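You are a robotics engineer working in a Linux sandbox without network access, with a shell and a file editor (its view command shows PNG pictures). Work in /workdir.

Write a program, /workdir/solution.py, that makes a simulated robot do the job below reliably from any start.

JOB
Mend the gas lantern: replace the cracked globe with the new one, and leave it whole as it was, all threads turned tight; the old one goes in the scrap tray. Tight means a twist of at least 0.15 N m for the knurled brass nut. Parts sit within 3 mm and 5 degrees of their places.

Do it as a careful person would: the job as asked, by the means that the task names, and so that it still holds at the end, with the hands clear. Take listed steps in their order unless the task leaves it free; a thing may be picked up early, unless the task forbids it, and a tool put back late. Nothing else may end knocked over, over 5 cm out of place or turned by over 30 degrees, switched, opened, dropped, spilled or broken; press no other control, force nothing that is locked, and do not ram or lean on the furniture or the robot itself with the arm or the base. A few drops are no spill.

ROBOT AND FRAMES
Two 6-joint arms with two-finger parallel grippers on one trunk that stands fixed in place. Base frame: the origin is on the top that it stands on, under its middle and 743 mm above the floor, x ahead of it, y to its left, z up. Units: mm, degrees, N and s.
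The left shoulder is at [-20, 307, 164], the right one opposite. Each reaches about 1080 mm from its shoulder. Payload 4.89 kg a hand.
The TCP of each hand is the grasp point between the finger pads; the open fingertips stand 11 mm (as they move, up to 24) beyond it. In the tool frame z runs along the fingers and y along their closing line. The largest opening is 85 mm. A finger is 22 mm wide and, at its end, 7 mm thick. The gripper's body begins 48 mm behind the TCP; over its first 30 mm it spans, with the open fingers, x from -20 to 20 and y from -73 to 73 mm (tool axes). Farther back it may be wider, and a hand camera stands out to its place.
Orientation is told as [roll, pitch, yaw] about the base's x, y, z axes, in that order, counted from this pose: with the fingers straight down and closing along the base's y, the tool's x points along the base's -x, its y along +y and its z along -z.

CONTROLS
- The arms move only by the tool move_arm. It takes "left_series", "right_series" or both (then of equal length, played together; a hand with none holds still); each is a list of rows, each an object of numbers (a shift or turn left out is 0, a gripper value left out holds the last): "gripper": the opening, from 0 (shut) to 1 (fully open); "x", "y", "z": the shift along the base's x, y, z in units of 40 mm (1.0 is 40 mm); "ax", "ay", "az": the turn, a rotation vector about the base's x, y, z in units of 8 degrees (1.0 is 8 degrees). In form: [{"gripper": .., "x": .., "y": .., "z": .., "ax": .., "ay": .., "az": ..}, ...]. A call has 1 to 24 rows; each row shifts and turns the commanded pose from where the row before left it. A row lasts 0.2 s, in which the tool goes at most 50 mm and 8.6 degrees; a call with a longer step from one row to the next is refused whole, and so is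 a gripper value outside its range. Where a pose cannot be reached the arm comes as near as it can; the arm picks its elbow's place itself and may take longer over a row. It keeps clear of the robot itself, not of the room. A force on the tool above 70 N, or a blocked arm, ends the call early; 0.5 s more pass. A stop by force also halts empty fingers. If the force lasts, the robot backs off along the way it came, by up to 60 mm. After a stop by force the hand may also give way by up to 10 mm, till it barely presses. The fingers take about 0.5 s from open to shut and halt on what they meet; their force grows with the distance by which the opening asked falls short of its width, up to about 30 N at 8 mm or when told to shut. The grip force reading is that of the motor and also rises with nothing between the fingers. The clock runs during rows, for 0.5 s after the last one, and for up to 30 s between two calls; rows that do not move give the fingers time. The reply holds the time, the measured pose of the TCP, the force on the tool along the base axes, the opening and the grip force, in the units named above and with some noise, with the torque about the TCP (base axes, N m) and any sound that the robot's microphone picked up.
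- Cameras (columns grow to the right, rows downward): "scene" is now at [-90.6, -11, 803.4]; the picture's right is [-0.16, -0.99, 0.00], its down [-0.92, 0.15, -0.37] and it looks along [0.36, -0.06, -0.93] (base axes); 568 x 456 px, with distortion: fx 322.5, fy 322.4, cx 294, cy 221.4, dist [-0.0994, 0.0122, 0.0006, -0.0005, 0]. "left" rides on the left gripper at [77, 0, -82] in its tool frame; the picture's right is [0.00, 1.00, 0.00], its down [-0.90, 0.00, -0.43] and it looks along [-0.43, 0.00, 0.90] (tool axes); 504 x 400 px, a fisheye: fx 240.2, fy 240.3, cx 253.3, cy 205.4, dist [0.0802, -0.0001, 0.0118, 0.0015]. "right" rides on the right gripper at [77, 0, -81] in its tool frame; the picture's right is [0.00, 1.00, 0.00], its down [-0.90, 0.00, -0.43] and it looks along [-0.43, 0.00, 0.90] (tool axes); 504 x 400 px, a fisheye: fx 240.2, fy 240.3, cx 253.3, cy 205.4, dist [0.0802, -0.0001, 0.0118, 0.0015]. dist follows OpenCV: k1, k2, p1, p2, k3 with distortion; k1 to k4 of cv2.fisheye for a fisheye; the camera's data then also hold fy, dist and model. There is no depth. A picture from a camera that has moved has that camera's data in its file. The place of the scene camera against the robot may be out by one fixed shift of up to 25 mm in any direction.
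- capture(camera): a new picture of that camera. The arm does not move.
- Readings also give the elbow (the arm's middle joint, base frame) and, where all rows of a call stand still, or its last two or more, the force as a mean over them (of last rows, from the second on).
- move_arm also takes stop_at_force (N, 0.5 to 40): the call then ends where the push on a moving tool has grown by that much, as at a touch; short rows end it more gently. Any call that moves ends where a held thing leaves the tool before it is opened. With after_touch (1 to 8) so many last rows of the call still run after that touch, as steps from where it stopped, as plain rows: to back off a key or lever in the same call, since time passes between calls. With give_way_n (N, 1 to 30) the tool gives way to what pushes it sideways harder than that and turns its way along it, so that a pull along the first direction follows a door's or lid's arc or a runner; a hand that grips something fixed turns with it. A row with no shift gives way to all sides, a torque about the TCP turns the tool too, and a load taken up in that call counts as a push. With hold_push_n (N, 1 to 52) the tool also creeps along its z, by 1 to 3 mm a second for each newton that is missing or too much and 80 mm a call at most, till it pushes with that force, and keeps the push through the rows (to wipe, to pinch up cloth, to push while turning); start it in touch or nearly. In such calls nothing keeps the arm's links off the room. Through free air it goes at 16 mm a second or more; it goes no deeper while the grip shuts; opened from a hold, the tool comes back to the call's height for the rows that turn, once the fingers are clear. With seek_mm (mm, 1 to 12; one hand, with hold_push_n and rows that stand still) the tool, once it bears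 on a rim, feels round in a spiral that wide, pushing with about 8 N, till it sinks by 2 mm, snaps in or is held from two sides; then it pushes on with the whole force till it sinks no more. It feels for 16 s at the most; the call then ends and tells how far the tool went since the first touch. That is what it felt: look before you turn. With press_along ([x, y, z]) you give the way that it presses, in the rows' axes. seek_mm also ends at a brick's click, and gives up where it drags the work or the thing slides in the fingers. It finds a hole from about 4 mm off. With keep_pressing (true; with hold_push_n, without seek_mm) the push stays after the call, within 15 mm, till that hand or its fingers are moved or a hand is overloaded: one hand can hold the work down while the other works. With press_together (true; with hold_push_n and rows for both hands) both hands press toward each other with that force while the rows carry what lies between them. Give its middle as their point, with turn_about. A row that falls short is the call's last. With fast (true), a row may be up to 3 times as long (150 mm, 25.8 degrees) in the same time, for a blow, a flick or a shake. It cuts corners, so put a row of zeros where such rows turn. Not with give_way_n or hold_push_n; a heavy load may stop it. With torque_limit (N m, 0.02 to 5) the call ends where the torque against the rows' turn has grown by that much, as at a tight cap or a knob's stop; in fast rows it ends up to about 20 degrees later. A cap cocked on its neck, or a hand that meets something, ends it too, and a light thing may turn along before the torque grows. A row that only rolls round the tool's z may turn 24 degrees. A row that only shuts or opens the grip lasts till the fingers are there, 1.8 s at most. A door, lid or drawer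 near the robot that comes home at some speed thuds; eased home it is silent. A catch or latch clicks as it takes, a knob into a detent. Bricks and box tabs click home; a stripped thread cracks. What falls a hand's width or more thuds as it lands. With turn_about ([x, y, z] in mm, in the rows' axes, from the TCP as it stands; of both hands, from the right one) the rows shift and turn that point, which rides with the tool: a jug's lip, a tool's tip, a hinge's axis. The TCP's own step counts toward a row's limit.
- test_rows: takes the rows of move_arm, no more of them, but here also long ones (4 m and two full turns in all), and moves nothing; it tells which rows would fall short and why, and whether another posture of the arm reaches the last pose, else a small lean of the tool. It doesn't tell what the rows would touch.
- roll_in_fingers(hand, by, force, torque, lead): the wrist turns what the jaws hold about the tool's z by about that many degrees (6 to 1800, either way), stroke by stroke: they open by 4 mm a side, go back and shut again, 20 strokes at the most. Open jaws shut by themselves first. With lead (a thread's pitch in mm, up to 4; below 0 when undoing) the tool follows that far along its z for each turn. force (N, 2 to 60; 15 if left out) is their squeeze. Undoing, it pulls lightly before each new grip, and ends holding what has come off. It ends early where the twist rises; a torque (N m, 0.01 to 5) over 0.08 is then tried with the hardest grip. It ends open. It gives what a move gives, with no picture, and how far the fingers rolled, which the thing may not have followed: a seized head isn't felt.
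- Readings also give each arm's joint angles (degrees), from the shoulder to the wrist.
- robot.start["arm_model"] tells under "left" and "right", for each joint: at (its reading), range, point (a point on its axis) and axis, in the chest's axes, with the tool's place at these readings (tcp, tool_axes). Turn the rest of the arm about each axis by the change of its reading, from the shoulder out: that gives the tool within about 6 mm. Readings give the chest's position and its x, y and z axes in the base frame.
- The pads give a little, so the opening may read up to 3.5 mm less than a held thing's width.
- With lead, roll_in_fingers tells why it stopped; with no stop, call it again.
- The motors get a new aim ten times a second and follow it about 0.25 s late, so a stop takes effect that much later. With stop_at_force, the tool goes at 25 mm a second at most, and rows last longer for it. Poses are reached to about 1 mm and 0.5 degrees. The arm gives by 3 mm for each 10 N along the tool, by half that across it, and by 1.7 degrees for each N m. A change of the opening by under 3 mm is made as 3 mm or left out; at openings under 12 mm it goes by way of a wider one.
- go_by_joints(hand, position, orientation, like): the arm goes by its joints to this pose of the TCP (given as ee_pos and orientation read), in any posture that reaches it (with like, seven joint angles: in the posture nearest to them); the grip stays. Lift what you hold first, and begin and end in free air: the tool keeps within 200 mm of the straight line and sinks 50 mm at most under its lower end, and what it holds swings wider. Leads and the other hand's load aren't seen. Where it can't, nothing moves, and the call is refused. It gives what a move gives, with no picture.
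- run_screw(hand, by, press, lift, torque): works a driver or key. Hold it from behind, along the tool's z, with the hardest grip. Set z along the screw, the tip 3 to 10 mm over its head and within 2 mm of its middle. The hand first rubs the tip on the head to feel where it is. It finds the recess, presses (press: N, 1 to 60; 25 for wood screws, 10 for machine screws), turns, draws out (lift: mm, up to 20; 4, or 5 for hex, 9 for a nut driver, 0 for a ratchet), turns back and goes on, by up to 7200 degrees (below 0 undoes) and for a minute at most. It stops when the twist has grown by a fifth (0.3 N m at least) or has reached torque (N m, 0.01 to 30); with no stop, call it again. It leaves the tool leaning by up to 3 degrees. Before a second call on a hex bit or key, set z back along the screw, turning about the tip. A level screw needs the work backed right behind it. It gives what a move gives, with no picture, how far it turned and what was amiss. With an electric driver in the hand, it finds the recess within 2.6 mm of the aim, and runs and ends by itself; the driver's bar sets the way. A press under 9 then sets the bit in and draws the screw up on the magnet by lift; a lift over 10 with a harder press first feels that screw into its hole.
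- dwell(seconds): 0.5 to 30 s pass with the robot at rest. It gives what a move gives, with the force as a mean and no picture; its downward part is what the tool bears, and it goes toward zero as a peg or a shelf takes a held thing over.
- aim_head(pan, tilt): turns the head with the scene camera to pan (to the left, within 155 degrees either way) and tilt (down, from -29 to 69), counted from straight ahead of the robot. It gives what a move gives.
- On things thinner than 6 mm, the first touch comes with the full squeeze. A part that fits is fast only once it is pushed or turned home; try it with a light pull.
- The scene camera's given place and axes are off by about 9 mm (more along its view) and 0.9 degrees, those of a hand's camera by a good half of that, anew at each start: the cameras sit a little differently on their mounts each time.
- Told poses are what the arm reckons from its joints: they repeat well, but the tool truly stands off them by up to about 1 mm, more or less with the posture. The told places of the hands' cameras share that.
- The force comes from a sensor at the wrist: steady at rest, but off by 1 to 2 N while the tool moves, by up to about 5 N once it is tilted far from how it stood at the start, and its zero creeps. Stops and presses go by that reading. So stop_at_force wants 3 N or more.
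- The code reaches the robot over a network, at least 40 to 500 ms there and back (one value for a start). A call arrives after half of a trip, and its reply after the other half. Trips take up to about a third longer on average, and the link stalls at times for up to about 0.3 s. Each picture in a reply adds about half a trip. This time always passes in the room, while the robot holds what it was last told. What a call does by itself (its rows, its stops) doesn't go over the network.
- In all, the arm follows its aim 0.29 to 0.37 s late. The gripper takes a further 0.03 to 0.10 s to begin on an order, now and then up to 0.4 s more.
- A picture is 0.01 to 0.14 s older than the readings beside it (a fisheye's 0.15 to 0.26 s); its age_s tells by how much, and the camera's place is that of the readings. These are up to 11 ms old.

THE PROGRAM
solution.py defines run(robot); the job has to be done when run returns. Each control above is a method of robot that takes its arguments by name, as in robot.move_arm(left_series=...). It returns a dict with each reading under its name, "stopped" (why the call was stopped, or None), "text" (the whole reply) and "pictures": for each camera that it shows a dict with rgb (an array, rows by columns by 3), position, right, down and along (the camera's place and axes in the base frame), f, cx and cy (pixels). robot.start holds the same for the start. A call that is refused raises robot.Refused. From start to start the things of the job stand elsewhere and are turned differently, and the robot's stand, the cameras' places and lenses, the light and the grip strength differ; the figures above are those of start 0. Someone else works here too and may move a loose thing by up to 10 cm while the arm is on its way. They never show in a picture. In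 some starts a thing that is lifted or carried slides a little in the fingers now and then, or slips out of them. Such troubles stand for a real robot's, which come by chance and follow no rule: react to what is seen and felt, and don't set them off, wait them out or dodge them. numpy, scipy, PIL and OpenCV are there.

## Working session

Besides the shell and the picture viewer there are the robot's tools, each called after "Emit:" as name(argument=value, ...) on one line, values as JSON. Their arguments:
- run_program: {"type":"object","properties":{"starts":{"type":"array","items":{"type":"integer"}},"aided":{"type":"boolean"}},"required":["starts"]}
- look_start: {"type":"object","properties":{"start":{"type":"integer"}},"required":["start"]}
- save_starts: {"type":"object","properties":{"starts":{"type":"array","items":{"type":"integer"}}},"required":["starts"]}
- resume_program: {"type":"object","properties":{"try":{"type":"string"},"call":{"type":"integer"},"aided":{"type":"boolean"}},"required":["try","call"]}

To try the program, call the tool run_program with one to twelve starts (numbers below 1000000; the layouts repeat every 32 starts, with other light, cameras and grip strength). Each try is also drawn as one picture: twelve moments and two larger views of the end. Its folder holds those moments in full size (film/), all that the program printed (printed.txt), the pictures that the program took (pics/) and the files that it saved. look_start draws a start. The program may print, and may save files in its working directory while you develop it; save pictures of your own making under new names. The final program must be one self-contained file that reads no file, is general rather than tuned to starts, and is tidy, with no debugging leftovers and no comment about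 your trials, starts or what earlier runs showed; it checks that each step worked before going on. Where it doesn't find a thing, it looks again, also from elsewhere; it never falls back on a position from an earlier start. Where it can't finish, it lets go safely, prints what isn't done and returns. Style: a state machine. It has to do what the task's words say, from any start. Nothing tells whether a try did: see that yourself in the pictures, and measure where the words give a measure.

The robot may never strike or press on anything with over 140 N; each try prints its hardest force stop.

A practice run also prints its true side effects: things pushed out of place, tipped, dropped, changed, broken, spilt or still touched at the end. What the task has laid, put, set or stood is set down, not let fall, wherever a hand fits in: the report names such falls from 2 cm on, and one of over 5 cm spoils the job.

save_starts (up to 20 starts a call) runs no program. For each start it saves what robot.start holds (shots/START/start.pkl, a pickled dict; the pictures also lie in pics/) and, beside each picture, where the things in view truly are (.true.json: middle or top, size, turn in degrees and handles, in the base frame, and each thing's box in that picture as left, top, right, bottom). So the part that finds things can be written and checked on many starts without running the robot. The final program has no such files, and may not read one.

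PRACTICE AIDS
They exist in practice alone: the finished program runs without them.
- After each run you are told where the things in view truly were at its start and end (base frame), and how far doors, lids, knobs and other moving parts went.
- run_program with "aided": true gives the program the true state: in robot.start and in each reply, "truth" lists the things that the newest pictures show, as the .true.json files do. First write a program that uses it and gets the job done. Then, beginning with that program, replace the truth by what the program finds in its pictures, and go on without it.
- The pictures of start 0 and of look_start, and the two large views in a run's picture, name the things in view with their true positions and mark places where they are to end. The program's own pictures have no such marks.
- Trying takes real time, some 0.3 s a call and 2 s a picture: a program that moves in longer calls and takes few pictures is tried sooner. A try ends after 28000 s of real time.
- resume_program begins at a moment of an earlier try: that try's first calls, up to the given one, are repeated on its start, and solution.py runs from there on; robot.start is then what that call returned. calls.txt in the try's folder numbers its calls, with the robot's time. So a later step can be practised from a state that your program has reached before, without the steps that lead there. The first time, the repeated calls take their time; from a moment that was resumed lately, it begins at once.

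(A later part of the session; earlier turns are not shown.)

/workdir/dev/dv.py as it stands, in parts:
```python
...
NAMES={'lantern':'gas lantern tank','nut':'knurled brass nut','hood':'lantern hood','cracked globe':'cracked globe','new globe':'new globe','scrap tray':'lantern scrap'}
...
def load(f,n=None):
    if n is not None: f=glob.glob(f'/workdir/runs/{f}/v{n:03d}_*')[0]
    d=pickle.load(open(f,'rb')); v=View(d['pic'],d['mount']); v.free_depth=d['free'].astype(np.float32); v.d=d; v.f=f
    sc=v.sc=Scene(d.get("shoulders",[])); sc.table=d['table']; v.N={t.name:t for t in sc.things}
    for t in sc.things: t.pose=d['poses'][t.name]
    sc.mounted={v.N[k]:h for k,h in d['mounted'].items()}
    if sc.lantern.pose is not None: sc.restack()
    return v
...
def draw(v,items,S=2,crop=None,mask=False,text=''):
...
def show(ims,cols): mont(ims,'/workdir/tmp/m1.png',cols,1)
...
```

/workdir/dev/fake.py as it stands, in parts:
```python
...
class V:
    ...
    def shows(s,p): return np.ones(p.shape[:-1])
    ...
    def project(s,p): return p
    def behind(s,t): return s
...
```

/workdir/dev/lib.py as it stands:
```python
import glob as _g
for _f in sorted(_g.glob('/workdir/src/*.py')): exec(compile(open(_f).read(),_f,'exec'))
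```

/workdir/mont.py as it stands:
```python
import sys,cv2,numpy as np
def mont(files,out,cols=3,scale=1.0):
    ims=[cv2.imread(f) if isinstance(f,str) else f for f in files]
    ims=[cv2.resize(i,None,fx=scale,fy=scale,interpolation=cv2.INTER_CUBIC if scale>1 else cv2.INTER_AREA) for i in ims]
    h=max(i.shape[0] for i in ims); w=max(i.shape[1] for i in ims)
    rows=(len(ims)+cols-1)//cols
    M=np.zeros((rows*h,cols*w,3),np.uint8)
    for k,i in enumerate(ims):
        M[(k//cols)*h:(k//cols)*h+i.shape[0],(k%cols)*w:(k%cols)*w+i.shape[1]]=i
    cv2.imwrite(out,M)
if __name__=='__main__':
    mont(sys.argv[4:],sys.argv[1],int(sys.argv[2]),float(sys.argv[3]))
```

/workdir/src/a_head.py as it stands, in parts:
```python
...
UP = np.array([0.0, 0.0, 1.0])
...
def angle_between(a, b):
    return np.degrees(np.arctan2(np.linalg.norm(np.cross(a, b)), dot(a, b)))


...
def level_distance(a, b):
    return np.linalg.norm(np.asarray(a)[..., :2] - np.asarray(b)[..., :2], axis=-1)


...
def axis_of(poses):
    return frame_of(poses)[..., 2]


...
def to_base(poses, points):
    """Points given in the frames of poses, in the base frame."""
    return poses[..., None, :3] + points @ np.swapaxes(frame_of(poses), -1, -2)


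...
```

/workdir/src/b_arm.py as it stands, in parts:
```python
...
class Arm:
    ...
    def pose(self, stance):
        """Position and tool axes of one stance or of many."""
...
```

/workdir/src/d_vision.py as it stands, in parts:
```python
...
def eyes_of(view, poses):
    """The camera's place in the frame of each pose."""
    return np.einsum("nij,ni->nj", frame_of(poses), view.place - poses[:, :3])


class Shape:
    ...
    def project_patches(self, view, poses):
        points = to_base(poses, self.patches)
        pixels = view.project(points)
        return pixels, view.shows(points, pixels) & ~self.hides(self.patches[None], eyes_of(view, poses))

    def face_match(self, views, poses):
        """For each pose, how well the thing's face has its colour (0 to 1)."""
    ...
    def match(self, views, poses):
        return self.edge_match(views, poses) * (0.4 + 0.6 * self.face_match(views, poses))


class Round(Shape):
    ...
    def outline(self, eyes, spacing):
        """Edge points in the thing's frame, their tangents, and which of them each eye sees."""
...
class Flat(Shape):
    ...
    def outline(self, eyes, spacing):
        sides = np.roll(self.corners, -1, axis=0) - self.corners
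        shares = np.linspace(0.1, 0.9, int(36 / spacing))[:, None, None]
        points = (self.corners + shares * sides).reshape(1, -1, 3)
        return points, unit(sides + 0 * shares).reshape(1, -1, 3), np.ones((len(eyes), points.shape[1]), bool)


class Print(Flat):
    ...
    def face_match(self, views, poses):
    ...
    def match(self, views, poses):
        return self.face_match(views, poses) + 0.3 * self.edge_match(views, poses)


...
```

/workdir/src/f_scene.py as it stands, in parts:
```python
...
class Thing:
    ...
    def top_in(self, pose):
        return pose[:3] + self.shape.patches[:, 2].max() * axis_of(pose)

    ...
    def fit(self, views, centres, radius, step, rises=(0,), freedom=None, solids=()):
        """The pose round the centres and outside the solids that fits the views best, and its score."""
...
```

View /workdir/tmp/m1.png

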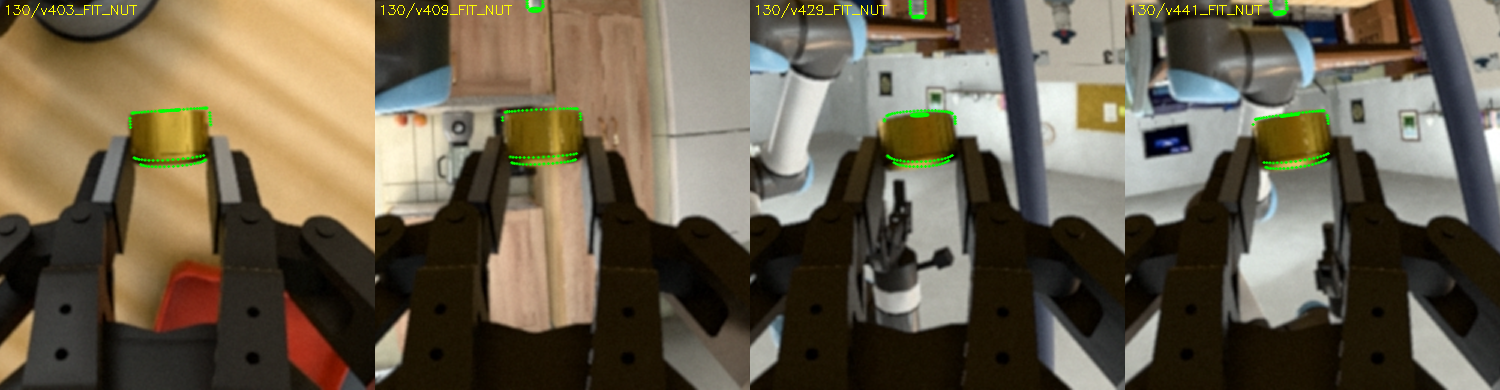

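```bash
cd /workdir/dev && cat > t43.py <<'E'
from dv import *
rows=[]
for r in sorted(glob.glob('/workdir/runs/02[01]_*')):
    for f in sorted(glob.glob(r+'/v*')):
        if any(k in f for k in('LOOK','CALIB','FIND','INSPECT')): continue
        d=pickle.load(open(f,'rb'))
        lean=angle_between(d['axes'][:,2],-UP)
        if not d['held'] and lean<20: continue
        v=load(f); L=v.sc.lantern; tag=f.split('start')[1][:9]
        if lean>20 and level_distance(d['position'],L.pose)<60:
            vv=v.behind([v.N[d['held']]] if d['held'] else [])
            own,t,real=L.shape.outline(eyes_of(vv,L.pose[None]),3.0); sh=(real&vv.shows(to_base(L.pose[None],own))).sum()/real.sum()
            p,s=L.fit([vv],L.pose,3,3)
            print('L',tag,'lean %d'%lean,'patch %.2f outl %.2f score %.2f face %.2f'%(L.shape.project_patches(vv,L.pose[None])[1].mean(),sh,s,L.shape.face_match([vv],p[None])[0]))
        if not d['held']: continue
        part=v.N[d['held']]; p,s=part.fit([v],part.pose,3,3,range(-15,7,3)); k=part.shape.match([v],part.pose[None])[0]
        rows.append((tag,part.name[:4],lean,k,s,np.linalg.norm(part.top_in(p)-part.top),np.linalg.norm(v.project(part.top_in(p))-v.project(part.top)),angle_between(axis_of(p),axis_of(part.pose))))
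a=np.array([r[2:] for r in rows]); np.set_printoptions(precision=2)
print(len(a),np.percentile(np.c_[a[:,2]-a[:,1],a[:,3:]],[10,50,75,90],axis=0))
for r in rows:
    if r[5]>2 or r[7]>3 or r[4]-r[3]>0.12: print(*r[:2],'lean %d kept %.2f fit %.2f mm %.1f px %.1f deg %.1f'%r[2:])
E
time python t43.py
```

```text
L 77/v217_F lean 45 patch 0.00 outl 0.00 score 0.00 face 0.00
L 77/v225_F lean 45 patch 1.00 outl 1.00 score 0.42 face 0.49
L 99/v301_F lean 35 patch 0.19 outl 0.28 score 0.37 face 0.65
L 130/v230_ lean 89 patch 0.00 outl 0.00 score 0.02 face 0.00
L 130/v321_ lean 90 patch 0.06 outl 0.38 score 0.22 face 0.30
L 130/v325_ lean 90 patch 0.22 outl 0.46 score 0.27 face 0.46
L 130/v329_ lean 90 patch 0.06 outl 0.03 score 0.01 face 0.24
L 130/v333_ lean 90 patch 0.00 outl 0.38 score 0.11 face 0.00
L 130/v409_ lean 60 patch 0.44 outl 0.55 score 0.24 face 0.61
L 130/v414_ lean 69 patch 0.38 outl 0.54 score 0.20 face 0.26
L 130/v418_ lean 69 patch 0.41 outl 0.57 score 0.19 face 0.25
L 130/v422_ lean 70 patch 0.41 outl 0.57 score 0.18 face 0.31
L 130/v429_ lean 69 patch 0.38 outl 0.53 score 0.18 face 0.38
L 130/v441_ lean 64 patch 0.44 outl 0.54 score 0.18 face 0.49
L 130/v451_ lean 58 patch 0.47 outl 0.62 score 0.27 face 0.52
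L 130/v456_ lean 57 patch 0.53 outl 0.70 score 0.27 face 0.45
L 130/v462_ lean 57 patch 0.47 outl 0.63 score 0.23 face 0.50
L 131/v229_ lean 89 patch 0.00 outl 0.12 score 0.04 face 0.00
L 131/v276_ lean 89 patch 0.16 outl 0.51 score 0.21 face 0.31
L 131/v280_ lean 89 patch 0.38 outl 0.56 score 0.25 face 0.47
L 131/v284_ lean 89 patch 0.00 outl 0.00 score 0.03 face 0.00
L 131/v288_ lean 89 patch 0.00 outl 0.00 score 0.00 face 0.00
L 131/v334_ lean 90 patch 0.00 outl 0.00 score 0.00 face 0.00
L 131/v341_ lean 90 patch 0.00 outl 0.15 score 0.06 face 0.00
L 131/v390_ lean 89 patch 0.16 outl 0.48 score 0.26 face 0.33
L 131/v394_ lean 89 patch 0.19 outl 0.49 score 0.27 face 0.42
L 131/v398_ lean 89 patch 0.06 outl 0.06 score 0.05 face 0.35
L 131/v402_ lean 89 patch 0.06 outl 0.40 score 0.18 face 0.31
L 131/v450_ lean 49 patch 0.56 outl 0.71 score 0.34 face 0.60
L 131/v457_ lean 51 patch 0.44 outl 0.65 score 0.28 face 0.62
L 136/v235_ lean 90 patch 0.00 outl 0.13 score 0.04 face 0.00
L 136/v390_ lean 89 patch 0.12 outl 0.49 score 0.26 face 0.30
L 136/v394_ lean 89 patch 0.22 outl 0.49 score 0.23 face 0.31
L 136/v398_ lean 89 patch 0.03 outl 0.06 score 0.04 face 0.24
L 136/v402_ lean 89 patch 0.00 outl 0.43 score 0.13 face 0.00
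L 136/v449_ lean 66 patch 0.19 outl 0.29 score 0.19 face 0.41
L 136/v454_ lean 63 patch 0.09 outl 0.17 score 0.16 face 0.42
L 136/v460_ lean 63 patch 0.53 outl 0.95 score 0.29 face 0.55
L 141/v219_ lean 45 patch 0.00 outl 0.00 score 0.00 face 0.00
L 141/v227_ lean 45 patch 1.00 outl 1.00 score 0.39 face 0.47
L 141/v232_ lean 90 patch 0.00 outl 0.13 score 0.07 face 0.00
L 141/v331_ lean 90 patch 0.12 outl 0.48 score 0.27 face 0.33
L 141/v335_ lean 90 patch 0.22 outl 0.50 score 0.27 face 0.39
L 141/v339_ lean 90 patch 0.03 outl 0.06 score 0.03 face 0.38
L 141/v343_ lean 90 patch 0.00 outl 0.43 score 0.10 face 0.00
L 141/v426_ lean 40 patch 0.12 outl 0.17 score 0.30 face 0.56
L 141/v430_ lean 47 patch 0.12 outl 0.22 score 0.20 face 0.56
L 141/v434_ lean 47 patch 0.12 outl 0.22 score 0.23 face 0.56
L 141/v438_ lean 47 patch 0.12 outl 0.22 score 0.23 face 0.56
L 141/v444_ lean 47 patch 0.12 outl 0.18 score 0.23 face 0.56
L 141/v448_ lean 40 patch 0.25 outl 0.24 score 0.32 face 0.71
L 141/v452_ lean 40 patch 0.22 outl 0.28 score 0.30 face 0.69
L 141/v456_ lean 40 patch 0.22 outl 0.28 score 0.32 face 0.71
L 141/v574_ lean 88 patch 0.12 outl 0.42 score 0.16 face 0.14
L 141/v581_ lean 86 patch 0.25 outl 0.53 score 0.08 face 0.40
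L 146/v231_ lean 90 patch 0.00 outl 0.08 score 0.04 face 0.00
L 146/v322_ lean 90 patch 0.12 outl 0.43 score 0.27 face 0.55
L 146/v326_ lean 90 patch 0.19 outl 0.47 score 0.32 face 0.60
L 146/v330_ lean 90 patch 0.06 outl 0.04 score 0.04 face 0.38
L 146/v334_ lean 90 patch 0.06 outl 0.39 score 0.17 face 0.38
L 146/v381_ lean 89 patch 0.03 outl 0.40 score 0.13 face 0.24
L 146/v386_ lean 87 patch 0.06 outl 0.03 score 0.05 face 0.38
L 146/v392_ lean 87 patch 0.16 outl 0.48 score 0.08 face 0.55
387 [[-0.01  0.26  0.26  0.01]
 [ 0.01  0.69  0.74  0.24]
 [ 0.02  1.21  1.35  0.89]
 [ 0.06  3.68  3.01  1.95]]
107/v120_ nut lean 0 kept 0.41 fit 0.53 mm 3.3 px 3.7 deg 1.2
113/v120_ nut lean 0 kept 0.40 fit 0.51 mm 3.5 px 3.0 deg 0.5
113/v185_ crac lean 0 kept 0.19 fit 0.29 mm 4.3 px 6.2 deg 0.0
114/v120_ nut lean 0 kept 0.30 fit 0.46 mm 2.9 px 4.2 deg 1.1
114/v128_ nut lean 1 kept 0.21 fit 0.54 mm 5.0 px 6.1 deg 1.5
114/v182_ crac lean 0 kept 0.22 fit 0.22 mm 4.7 px 2.8 deg 0.0
114/v186_ crac lean 0 kept 0.24 fit 0.29 mm 4.4 px 3.5 deg 0.0
115/v121_ nut lean 0 kept 0.40 fit 0.52 mm 3.1 px 3.3 deg 0.4
115/v269_ nut lean 0 kept 0.51 fit 0.50 mm 2.0 px 1.1 deg 2.0
119/v145_ nut lean 0 kept 0.37 fit 0.50 mm 3.6 px 3.7 deg 1.7
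121/v124_ nut lean 0 kept 0.42 fit 0.47 mm 3.8 px 2.1 deg 0.9
121/v128_ nut lean 0 kept 0.42 fit 0.44 mm 2.6 px 0.4 deg 0.6
121/v134_ nut lean 1 kept 0.40 fit 0.43 mm 3.1 px 0.5 deg 1.5
125/v121_ nut lean 0 kept 0.37 fit 0.48 mm 4.3 px 3.6 deg 0.8
127/v150_ nut lean 0 kept 0.33 fit 0.46 mm 4.7 px 3.3 deg 1.0
127/v154_ nut lean 0 kept 0.46 fit 0.46 mm 2.4 px 0.2 deg 1.1
73/v115_U nut lean 0 kept 0.35 fit 0.47 mm 2.8 px 3.2 deg 0.7
77/v124_U nut lean 0 kept 0.17 fit 0.29 mm 2.9 px 4.1 deg 0.2
97/v120_U nut lean 0 kept 0.30 fit 0.47 mm 4.5 px 4.5 deg 0.6
97/v145_U nut lean 0 kept 0.43 fit 0.49 mm 3.5 px 2.2 deg 1.5
97/v207_S crac lean 0 kept 0.14 fit 0.28 mm 6.8 px 9.3 deg 0.0
97/v266_F hood lean 0 kept -0.00 fit 0.05 mm 18.9 px 24.2 deg 2.1
97/v389_F nut lean 23 kept 0.06 fit 0.14 mm 5.1 px 9.8 deg 2.4
97/v393_F nut lean 23 kept 0.11 fit 0.26 mm 8.2 px 8.4 deg 7.7
97/v397_F nut lean 17 kept 0.17 fit 0.19 mm 0.3 px 0.2 deg 7.2
97/v401_F nut lean 17 kept 0.15 fit 0.19 mm 0.7 px 1.1 deg 6.1
97/v405_F nut lean 17 kept 0.16 fit 0.18 mm 5.9 px 2.2 deg 3.9
97/v409_F nut lean 17 kept 0.18 fit 0.18 mm 4.7 px 6.0 deg 8.6
97/v415_F nut lean 17 kept 0.18 fit 0.18 mm 8.1 px 3.4 deg 8.7
97/v420_F nut lean 17 kept 0.18 fit 0.17 mm 8.3 px 3.5 deg 7.8
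99/v122_U nut lean 0 kept 0.37 fit 0.54 mm 2.1 px 3.0 deg 0.7
99/v132_N nut lean 0 kept 0.52 fit 0.54 mm 2.4 px 0.4 deg 0.1
99/v293_F nut lean 1 kept 0.11 fit 0.31 mm 5.9 px 12.3 deg 9.2
99/v297_F nut lean 1 kept 0.31 fit 0.32 mm 4.3 px 3.2 deg 10.3
99/v301_F nut lean 35 kept 0.34 fit 0.31 mm 2.5 px 5.1 deg 5.7
130/v122_ nut lean 0 kept 0.40 fit 0.51 mm 3.6 px 3.0 deg 0.4
130/v399_ nut lean 30 kept 0.35 fit 0.43 mm 3.0 px 5.1 deg 4.2
130/v403_ nut lean 30 kept 0.50 fit 0.53 mm 2.7 px 2.1 deg 3.0
130/v409_ nut lean 60 kept 0.35 fit 0.35 mm 9.8 px 14.4 deg 9.4
130/v414_ nut lean 69 kept 0.20 fit 0.46 mm 10.6 px 15.4 deg 7.8
130/v418_ nut lean 69 kept 0.27 fit 0.42 mm 1.4 px 2.3 deg 7.1
130/v422_ nut lean 70 kept 0.36 fit 0.46 mm 5.7 px 8.7 deg 8.4
130/v429_ nut lean 69 kept 0.41 fit 0.46 mm 9.6 px 1.5 deg 7.8
130/v435_ nut lean 0 kept 0.33 fit 0.43 mm 6.4 px 2.6 deg 6.9
130/v441_ nut lean 64 kept 0.53 fit 0.47 mm 4.7 px 2.3 deg 6.7
130/v456_ nut lean 57 kept 0.35 fit 0.34 mm 0.3 px 0.3 deg 4.1
131/v121_ nut lean 0 kept 0.35 fit 0.48 mm 3.3 px 3.9 deg 0.7
131/v324_ hood lean 36 kept 0.18 fit 0.21 mm 3.3 px 1.0 deg 1.1
131/v442_ nut lean 44 kept 0.47 fit 0.46 mm 16.2 px 8.6 deg 9.0
131/v446_ nut lean 44 kept 0.49 fit 0.54 mm 12.0 px 5.9 deg 3.0
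136/v123_ nut lean 0 kept 0.41 fit 0.46 mm 2.5 px 2.3 deg 1.1
136/v220_ new  lean 0 kept 0.21 fit 0.33 mm 3.9 px 5.9 deg 0.1
136/v441_ nut lean 20 kept 0.54 fit 0.55 mm 2.8 px 1.3 deg 1.9
136/v449_ nut lean 66 kept 0.53 fit 0.58 mm 0.6 px 0.8 deg 3.7
136/v454_ nut lean 63 kept 0.51 fit 0.54 mm 4.4 px 0.4 deg 0.7
141/v122_ nut lean 0 kept 0.13 fit 0.28 mm 2.9 px 5.1 deg 0.6
141/v219_ new  lean 45 kept 0.60 fit 0.59 mm 2.7 px 0.4 deg 0.1
141/v382_ nut lean 30 kept 0.24 fit 0.27 mm 8.2 px 2.2 deg 1.7
141/v416_ nut lean 60 kept 0.19 fit 0.59 mm 12.5 px 18.9 deg 9.9
141/v420_ nut lean 60 kept 0.47 fit 0.48 mm 3.4 px 2.6 deg 9.9
141/v426_ nut lean 40 kept 0.52 fit 0.56 mm 9.9 px 1.4 deg 7.1
141/v430_ nut lean 47 kept 0.54 fit 0.57 mm 10.9 px 2.3 deg 8.4
141/v434_ nut lean 47 kept 0.53 fit 0.55 mm 15.5 px 0.8 deg 7.9
141/v438_ nut lean 47 kept 0.54 fit 0.60 mm 6.5 px 3.5 deg 6.8
141/v444_ nut lean 47 kept 0.54 fit 0.61 mm 7.4 px 2.6 deg 7.0
141/v448_ nut lean 40 kept 0.60 fit 0.58 mm 6.4 px 1.7 deg 0.7
141/v462_ nut lean 40 kept 0.38 fit 0.43 mm 8.1 px 1.1 deg 2.2
141/v466_ nut lean 38 kept 0.61 fit 0.54 mm 2.2 px 3.7 deg 1.9
141/v496_ nut lean 60 kept 0.17 fit 0.53 mm 8.3 px 16.5 deg 10.8
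146/v123_ nut lean 0 kept 0.30 fit 0.48 mm 3.0 px 3.8 deg 0.9
146/v386_ nut lean 87 kept 0.45 fit 0.45 mm 0.5 px 0.7 deg 3.2
148/v148_ nut lean 0 kept 0.29 fit 0.45 mm 2.4 px 3.8 deg 1.3
148/v205_ crac lean 0 kept 0.23 fit 0.24 mm 6.1 px 2.5 deg 0.0
real	1m4.051s
user	1m2.648s
sys	0m1.675s
```

```bash
cd /workdir && cat runs/021_start141/printed.txt | cut -c1-150; grep "^# 403 FIT" runs/021_start141/calls.log | sort -k8,8nr | head -4 | cut -c1-120;  dev/seg 021_start141 404 426 150 | grep -vE "r10 |r20 |r520" | cut -c1-150; cd dev; cat > t44.py <<'E'
from dv import *
ims=[]
for n in (395,399,403,407,412,416):
    try: v=load('021_start141',n)
    except IndexError: continue
    t=v.d['truth'][NAMES['nut']]; c=v.project(np.array(t['centre'])).astype(int); print(n,t['centre'],t['tilt'],v.place)
    ims+=[draw(v,[],2.4,(c[0]-50,c[1]-50,c[0]+50,c[1]+50))]
show(ims,6)
E
python t44.py
```

```text
dev the lantern is no longer in its place
 study 246 hood 0 0
 study 294 nut 0 0
Setback in trying to put the nut back: DEV 90 at 349: 88.
 study 368 nut 90 88
Setback in trying to put the nut back: the nut has slipped out of the fingers.
 study 403 nut 180 88
Setback in trying to put the nut back: there is no free way for the hand.
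Setback in trying to put the nut back: the nut does not go down into its place.
Setback in trying to put the nut back: the nut does not go down into its place.
 study 483 nut 180 166
 study 524 nut 90 87
Setback in trying to put the nut back: no hand has room to turn over the lantern.
 study 538 nut 90 87
Setback in trying to put the nut back: no hand has room to turn over the lantern.
 study 552 nut 90 87
The nut took 0.25 N m and is 0.0 mm from its first height.
The lantern is mended and the cracked globe is in the scrap tray.
r0 r0 r0 r38 r0 r0 r90 r30 r60 r60 r0 1138s
# 403 FIT FIT_NUT nut r10 v3 0.58 36.4 -11.3 -5.1 tilt 177.3 88
# 403 FIT FIT_NUT nut r10 v3 0.53 36.4 -11.3 -2.4 tilt 0.1 88
# 403 FIT FIT_NUT nut r12 v3 0.53 36.4 -11.3 -2.4 tilt 0.2 88
# 403 FIT FIT_NUT nut r130 v3 0.53 36.5 -11.3 -2.4 tilt 0.5 88
404  right 718.9 258.5 92.2 94.8 0.2 0.0 84.0 0.6 1.0 -0.3 -0.15 0.1 0.01 48.4  
406  right 722.6 273.4 87.6 75.0 -1.1 60.0 -16.8 3.1 -3.0 -0.4 0.24 0.27 -0.23 48.4  
# 408 nut r12 v1 0.57 33.3 -11.0 -9.7 tilt 191.5 88
409  right 725.7 270.9 87.8 74.9 -1.2 60.0 -16.9 3.5 -3.0 -0.6 0.24 0.33 -0.21 48.4  
410  right F5.0 729.4 270.9 87.7 20.4 -1.2 60.0 -16.4 3.3 -3.4 -0.3 0.27 0.3 -0.28 48.4  
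# 412 nut r12 v1 0.59 36.1 -11.1 -6.1 tilt 176.9 88
413  right 732.4 272.1 87.6 20.3 -1.2 60.0 -16.4 3.1 -3.0 -0.4 0.25 0.3 -0.23 48.4  
414  right 733.8 272.1 87.6 20.2 -1.2 60.0 -16.4 3.3 -3.2 -0.3 0.25 0.3 -0.25 27.6 (branut 258 91 5 -168.0 180) 
# 416 nut r3 v1 0.59 1.9 0.2 6.5 tilt 9.9 180
417  right 737.8 271.9 87.7 30.2 -1.2 60.0 -16.4 3.1 -3.2 -1.5 0.29 0.36 -0.29 27.6 (branut 258 92 15 -168.0 180) 
418  right 739.3 271.6 87.6 75.2 -1.2 60.0 -16.4 3.0 -3.3 -1.6 0.29 0.38 -0.29 27.6 (branut 257 91 60 -168.0 180) 
419 dwell seconds=0.5 740.5 (branut 258 92 60 -168.0 180) 
# 420 nut r3 v1 0.48 -2.1 -0.2 4.4 tilt 19.4 180
# 420 STATE RECOVER 740.5
421 dwell seconds=0.5 742.2 (branut 258 92 60 -167.0 180) 
422  right 743.3 271.7 87.7 75.3 -1.2 60.0 -16.4 3.2 -3.3 -1.6 0.28 0.4 -0.28 27.6  
# 422 STATE FIT_NUT 743.3
424  right 746.9 201.1 -91.7 272.8 -0.6 40.6 -46.4 2.9 -0.9 -0.9 0.14 0.36 0.14 27.6 (branut 195 -86 254 163.0 161) 
425 dwell seconds=0.5 748.0 (branut 195 -85 254 164.0 161) 
# 426 nut r3 v1 0.56 -1.0 0.0 13.2 tilt 7.1 161
395 [222.0, 103.0, 10.0] 88 [328.7 158.  174.3]
399 [222.0, 103.0, 10.0] 88 [194.  137.7 173.8]
403 [222.0, 103.0, 10.0] 88 [251.6  13.8 174.1]
412 [222.0, 103.0, 10.0] 88 [299.2  80.1 128.2]
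416 [258.0, 91.0, 5.0] 180 [300.1  80.1 128.1]
```

View /workdir/tmp/m1.png

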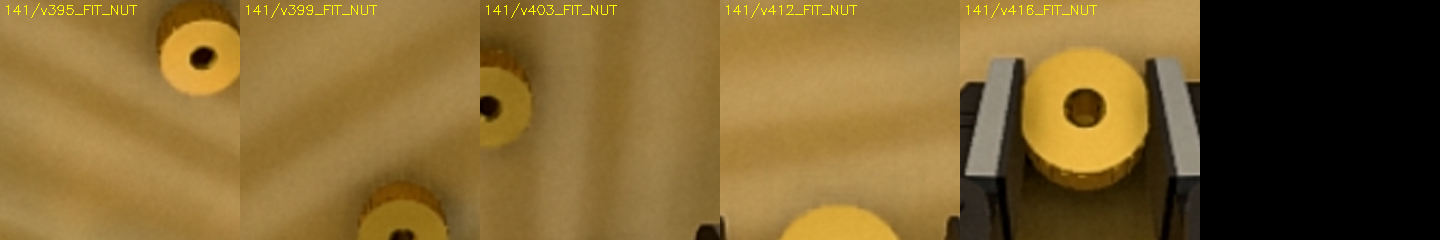

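```bash
cd /workdir && dev/seg 021_start141 372 388 150 | grep -vE "r10 |r20 |r520" | cut -c1-150;  dev/seg 021_start141 559 600 150 | grep -vE "r10 |r20 |r520" | cut -c1-150 | head -32
```

```text
# 373 nut r12 v1 0.43 -0.8 0.3 0.4 tilt 93.7 88
374  right 666.1 201.0 109.8 125.7 0.4 -29.8 -20.7 -2.4 0.8 0.7 -0.1 -0.24 0.01 48.4  
375  right F5.0 671.8 201.1 110.3 34.2 0.4 -29.8 -20.7 -2.9 0.9 1.0 -0.13 -0.26 0.03 48.4  
376  right F5.0 673.1 200.9 110.0 26.8 0.4 -29.8 -20.7 -2.6 0.6 1.2 -0.07 -0.22 0.04 48.4  
# 378 nut r12 v1 0.38 -2.5 0.7 -0.4 tilt 91.6 88
379  right 676.1 198.1 111.1 26.8 0.4 -29.8 -20.7 -2.7 0.9 0.9 -0.12 -0.25 0.02 48.4  
380  right 677.4 197.3 112.1 30.2 0.6 -30.0 -20.8 -5.0 0.7 9.3 -0.16 -0.4 0.0 24.0 (branut 222 103 10 -111.0 88) 
# 382 nut r3 v1 0.27 -14.2 5.2 2.6 tilt 90.4 88
383  right 680.6 197.9 111.1 36.5 0.5 -29.9 -20.8 -2.9 1.2 0.5 -0.16 -0.3 -0.02 12.4   6 : the held thing left the tool; the commanded pose is now the
# 383 STATE RECOVER 680.6
385  right 683.5 197.9 111.3 34.9 0.5 -29.9 -20.8 -2.7 0.9 0.8 -0.12 -0.25 -0.01 48.4  
386  right 685.4 197.6 111.2 124.8 0.6 -29.9 -20.8 -2.3 0.9 0.5 -0.12 -0.24 -0.02 48.4  
387  right 686.8 197.6 111.1 124.8 0.6 -29.9 -20.8 -2.7 0.9 0.4 -0.12 -0.29 -0.01 85.2  
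559  right F5.0 953.5 196.7 83.3 38.3 0.3 -0.1 -2.3 0.5 0.4 0.5 -0.08 0.09 0.0 48.0  
560  right F5.0 954.8 196.8 83.4 30.2 0.3 -0.1 -2.3 0.4 0.6 0.9 -0.09 0.07 0.01 48.0  
# 562 nut r12 v1 0.50 -0.4 -0.3 0.6 tilt 88.4 87
563  right 957.9 196.8 83.4 28.3 0.3 -0.1 -2.3 0.1 0.7 0.8 -0.09 0.03 0.01 48.0  
564  right 959.1 196.8 83.3 28.3 0.3 -0.1 -2.3 -0.3 0.3 0.6 -0.06 -0.01 0.01 28.0 (branut 207 83 10 97.0 88) 
# 566 nut r3 v1 0.48 -0.1 0.3 0.4 tilt 88.0 88
567  right 963.0 196.7 83.1 38.1 0.3 -0.1 -2.3 0.5 0.5 -0.4 -0.1 0.09 -0.01 28.0 (branut 207 83 19 97.0 88) 
568  right 964.9 196.4 83.0 128.1 0.3 -0.1 -2.3 0.3 0.7 -0.9 -0.11 0.05 -0.01 28.0 (branut 207 83 109 97.0 88) 
# 570 nut r3 v1 0.47 -0.1 0.0 0.8 tilt 88.1 88
572  right 970.2 210.8 -78.4 269.9 -53.1 86.7 -38.3 1.5 -5.9 -1.5 0.02 0.17 -0.86 28.0 (branut 193 -84 259 177.0 2) 
573 dwell seconds=0.5 971.4 (branut 193 -83 259 177.0 2) 
# 574 nut r3 v1 0.33 0.5 -0.3 -0.2 tilt 2.0 2
575  right 972.9 210.8 -78.5 268.8 -30.9 86.2 -16.5 1.6 -5.3 -1.7 0.03 0.2 -0.78 28.0 (branut 193 -83 258 177.0 1) 
576  right F5.0 975.8 210.6 -78.5 231.2 -30.9 86.2 -16.5 1.6 -6.1 -1.4 0.05 0.15 -0.87 28.0 (branut 193 -83 220 177.0 1) 
577  right F5.0 977.8 211.3 -78.4 224.3 -30.6 86.4 -16.3 1.9 -5.8 -0.5 0.09 0.28 -0.86 28.0 (newglobe 194 -83 129 -147.0 0) (branut 194 -83 213 177.0 
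578  right 979.5 210.0 -78.3 224.6 -30.2 86.3 -15.8 1.6 -6.0 -0.9 0.05 0.17 -0.86 48.0  
579  right 981.0 210.0 -78.1 269.4 -29.6 86.2 -15.2 1.7 -5.9 -1.4 0.03 0.22 -0.88 48.0  
# 581 nut r12 v1 0.00 -12.4 -12.3 -208.0 tilt 0.0 0
# 581 nut r2 v1 0.44 -0.5 -0.6 -0.9 tilt 0.0 0
# 581 lantern r12 v1 0.30 0.0 -0.3 0.0 tilt 0.0 0
# 581 STATE TIGHTEN 982.2
582  right 985.9 210.0 -78.1 269.2 -30.2 86.3 -15.9 1.8 -6.1 -1.3 0.03 0.2 -0.9 48.0  
584  right 991.2 193.8 -83.0 277.7 0.5 0.0 -154.0 0.2 0.6 0.2 -0.08 0.04 -0.01 48.0  
# 586 lantern r12 v1 0.47 0.1 0.2 -0.0 tilt 0.1 0
587  right 995.3 193.8 -83.0 277.7 0.4 0.0 -154.1 0.0 0.4 -0.1 -0.06 0.01 -0.01 48.0  
588  right F5.0 998.6 193.8 -82.7 231.7 0.5 0.0 -154.1 0.3 0.9 0.5 -0.14 0.06 0.01 47.6  
# 590 lantern r12 v1 0.48 -0.1 0.0 0.0 tilt 0.1 0
591  right 1002.8 193.7 -82.8 231.7 0.4 0.0 -154.1 0.3 0.9 0.5 -0.14 0.07 0.01 47.6  
592  right 1004.5 193.7 -82.8 231.7 0.4 0.0 -154.1 0.5 0.3 0.4 -0.06 0.09 0.02 39.6  
593  right 1006.4 193.7 -82.8 231.7 0.4 0.0 -154.1 0.2 0.5 0.4 -0.09 0.05 0.02 39.6  
594  right 1007.7 193.8 -82.9 231.8 0.5 0.0 -154.1 1.0 -0.1 0.5 -0.12 0.08 0.02 27.6  
595  right hold_push_n=8 torque_limit=0.12 1012.3 193.8 -82.7 230.9 0.3 0.1 -113.8 -0.2 -1.4 8.6 -0.13 0.08 0.03 27.6 (branut 194 -83 212 -144.0 0) 
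```

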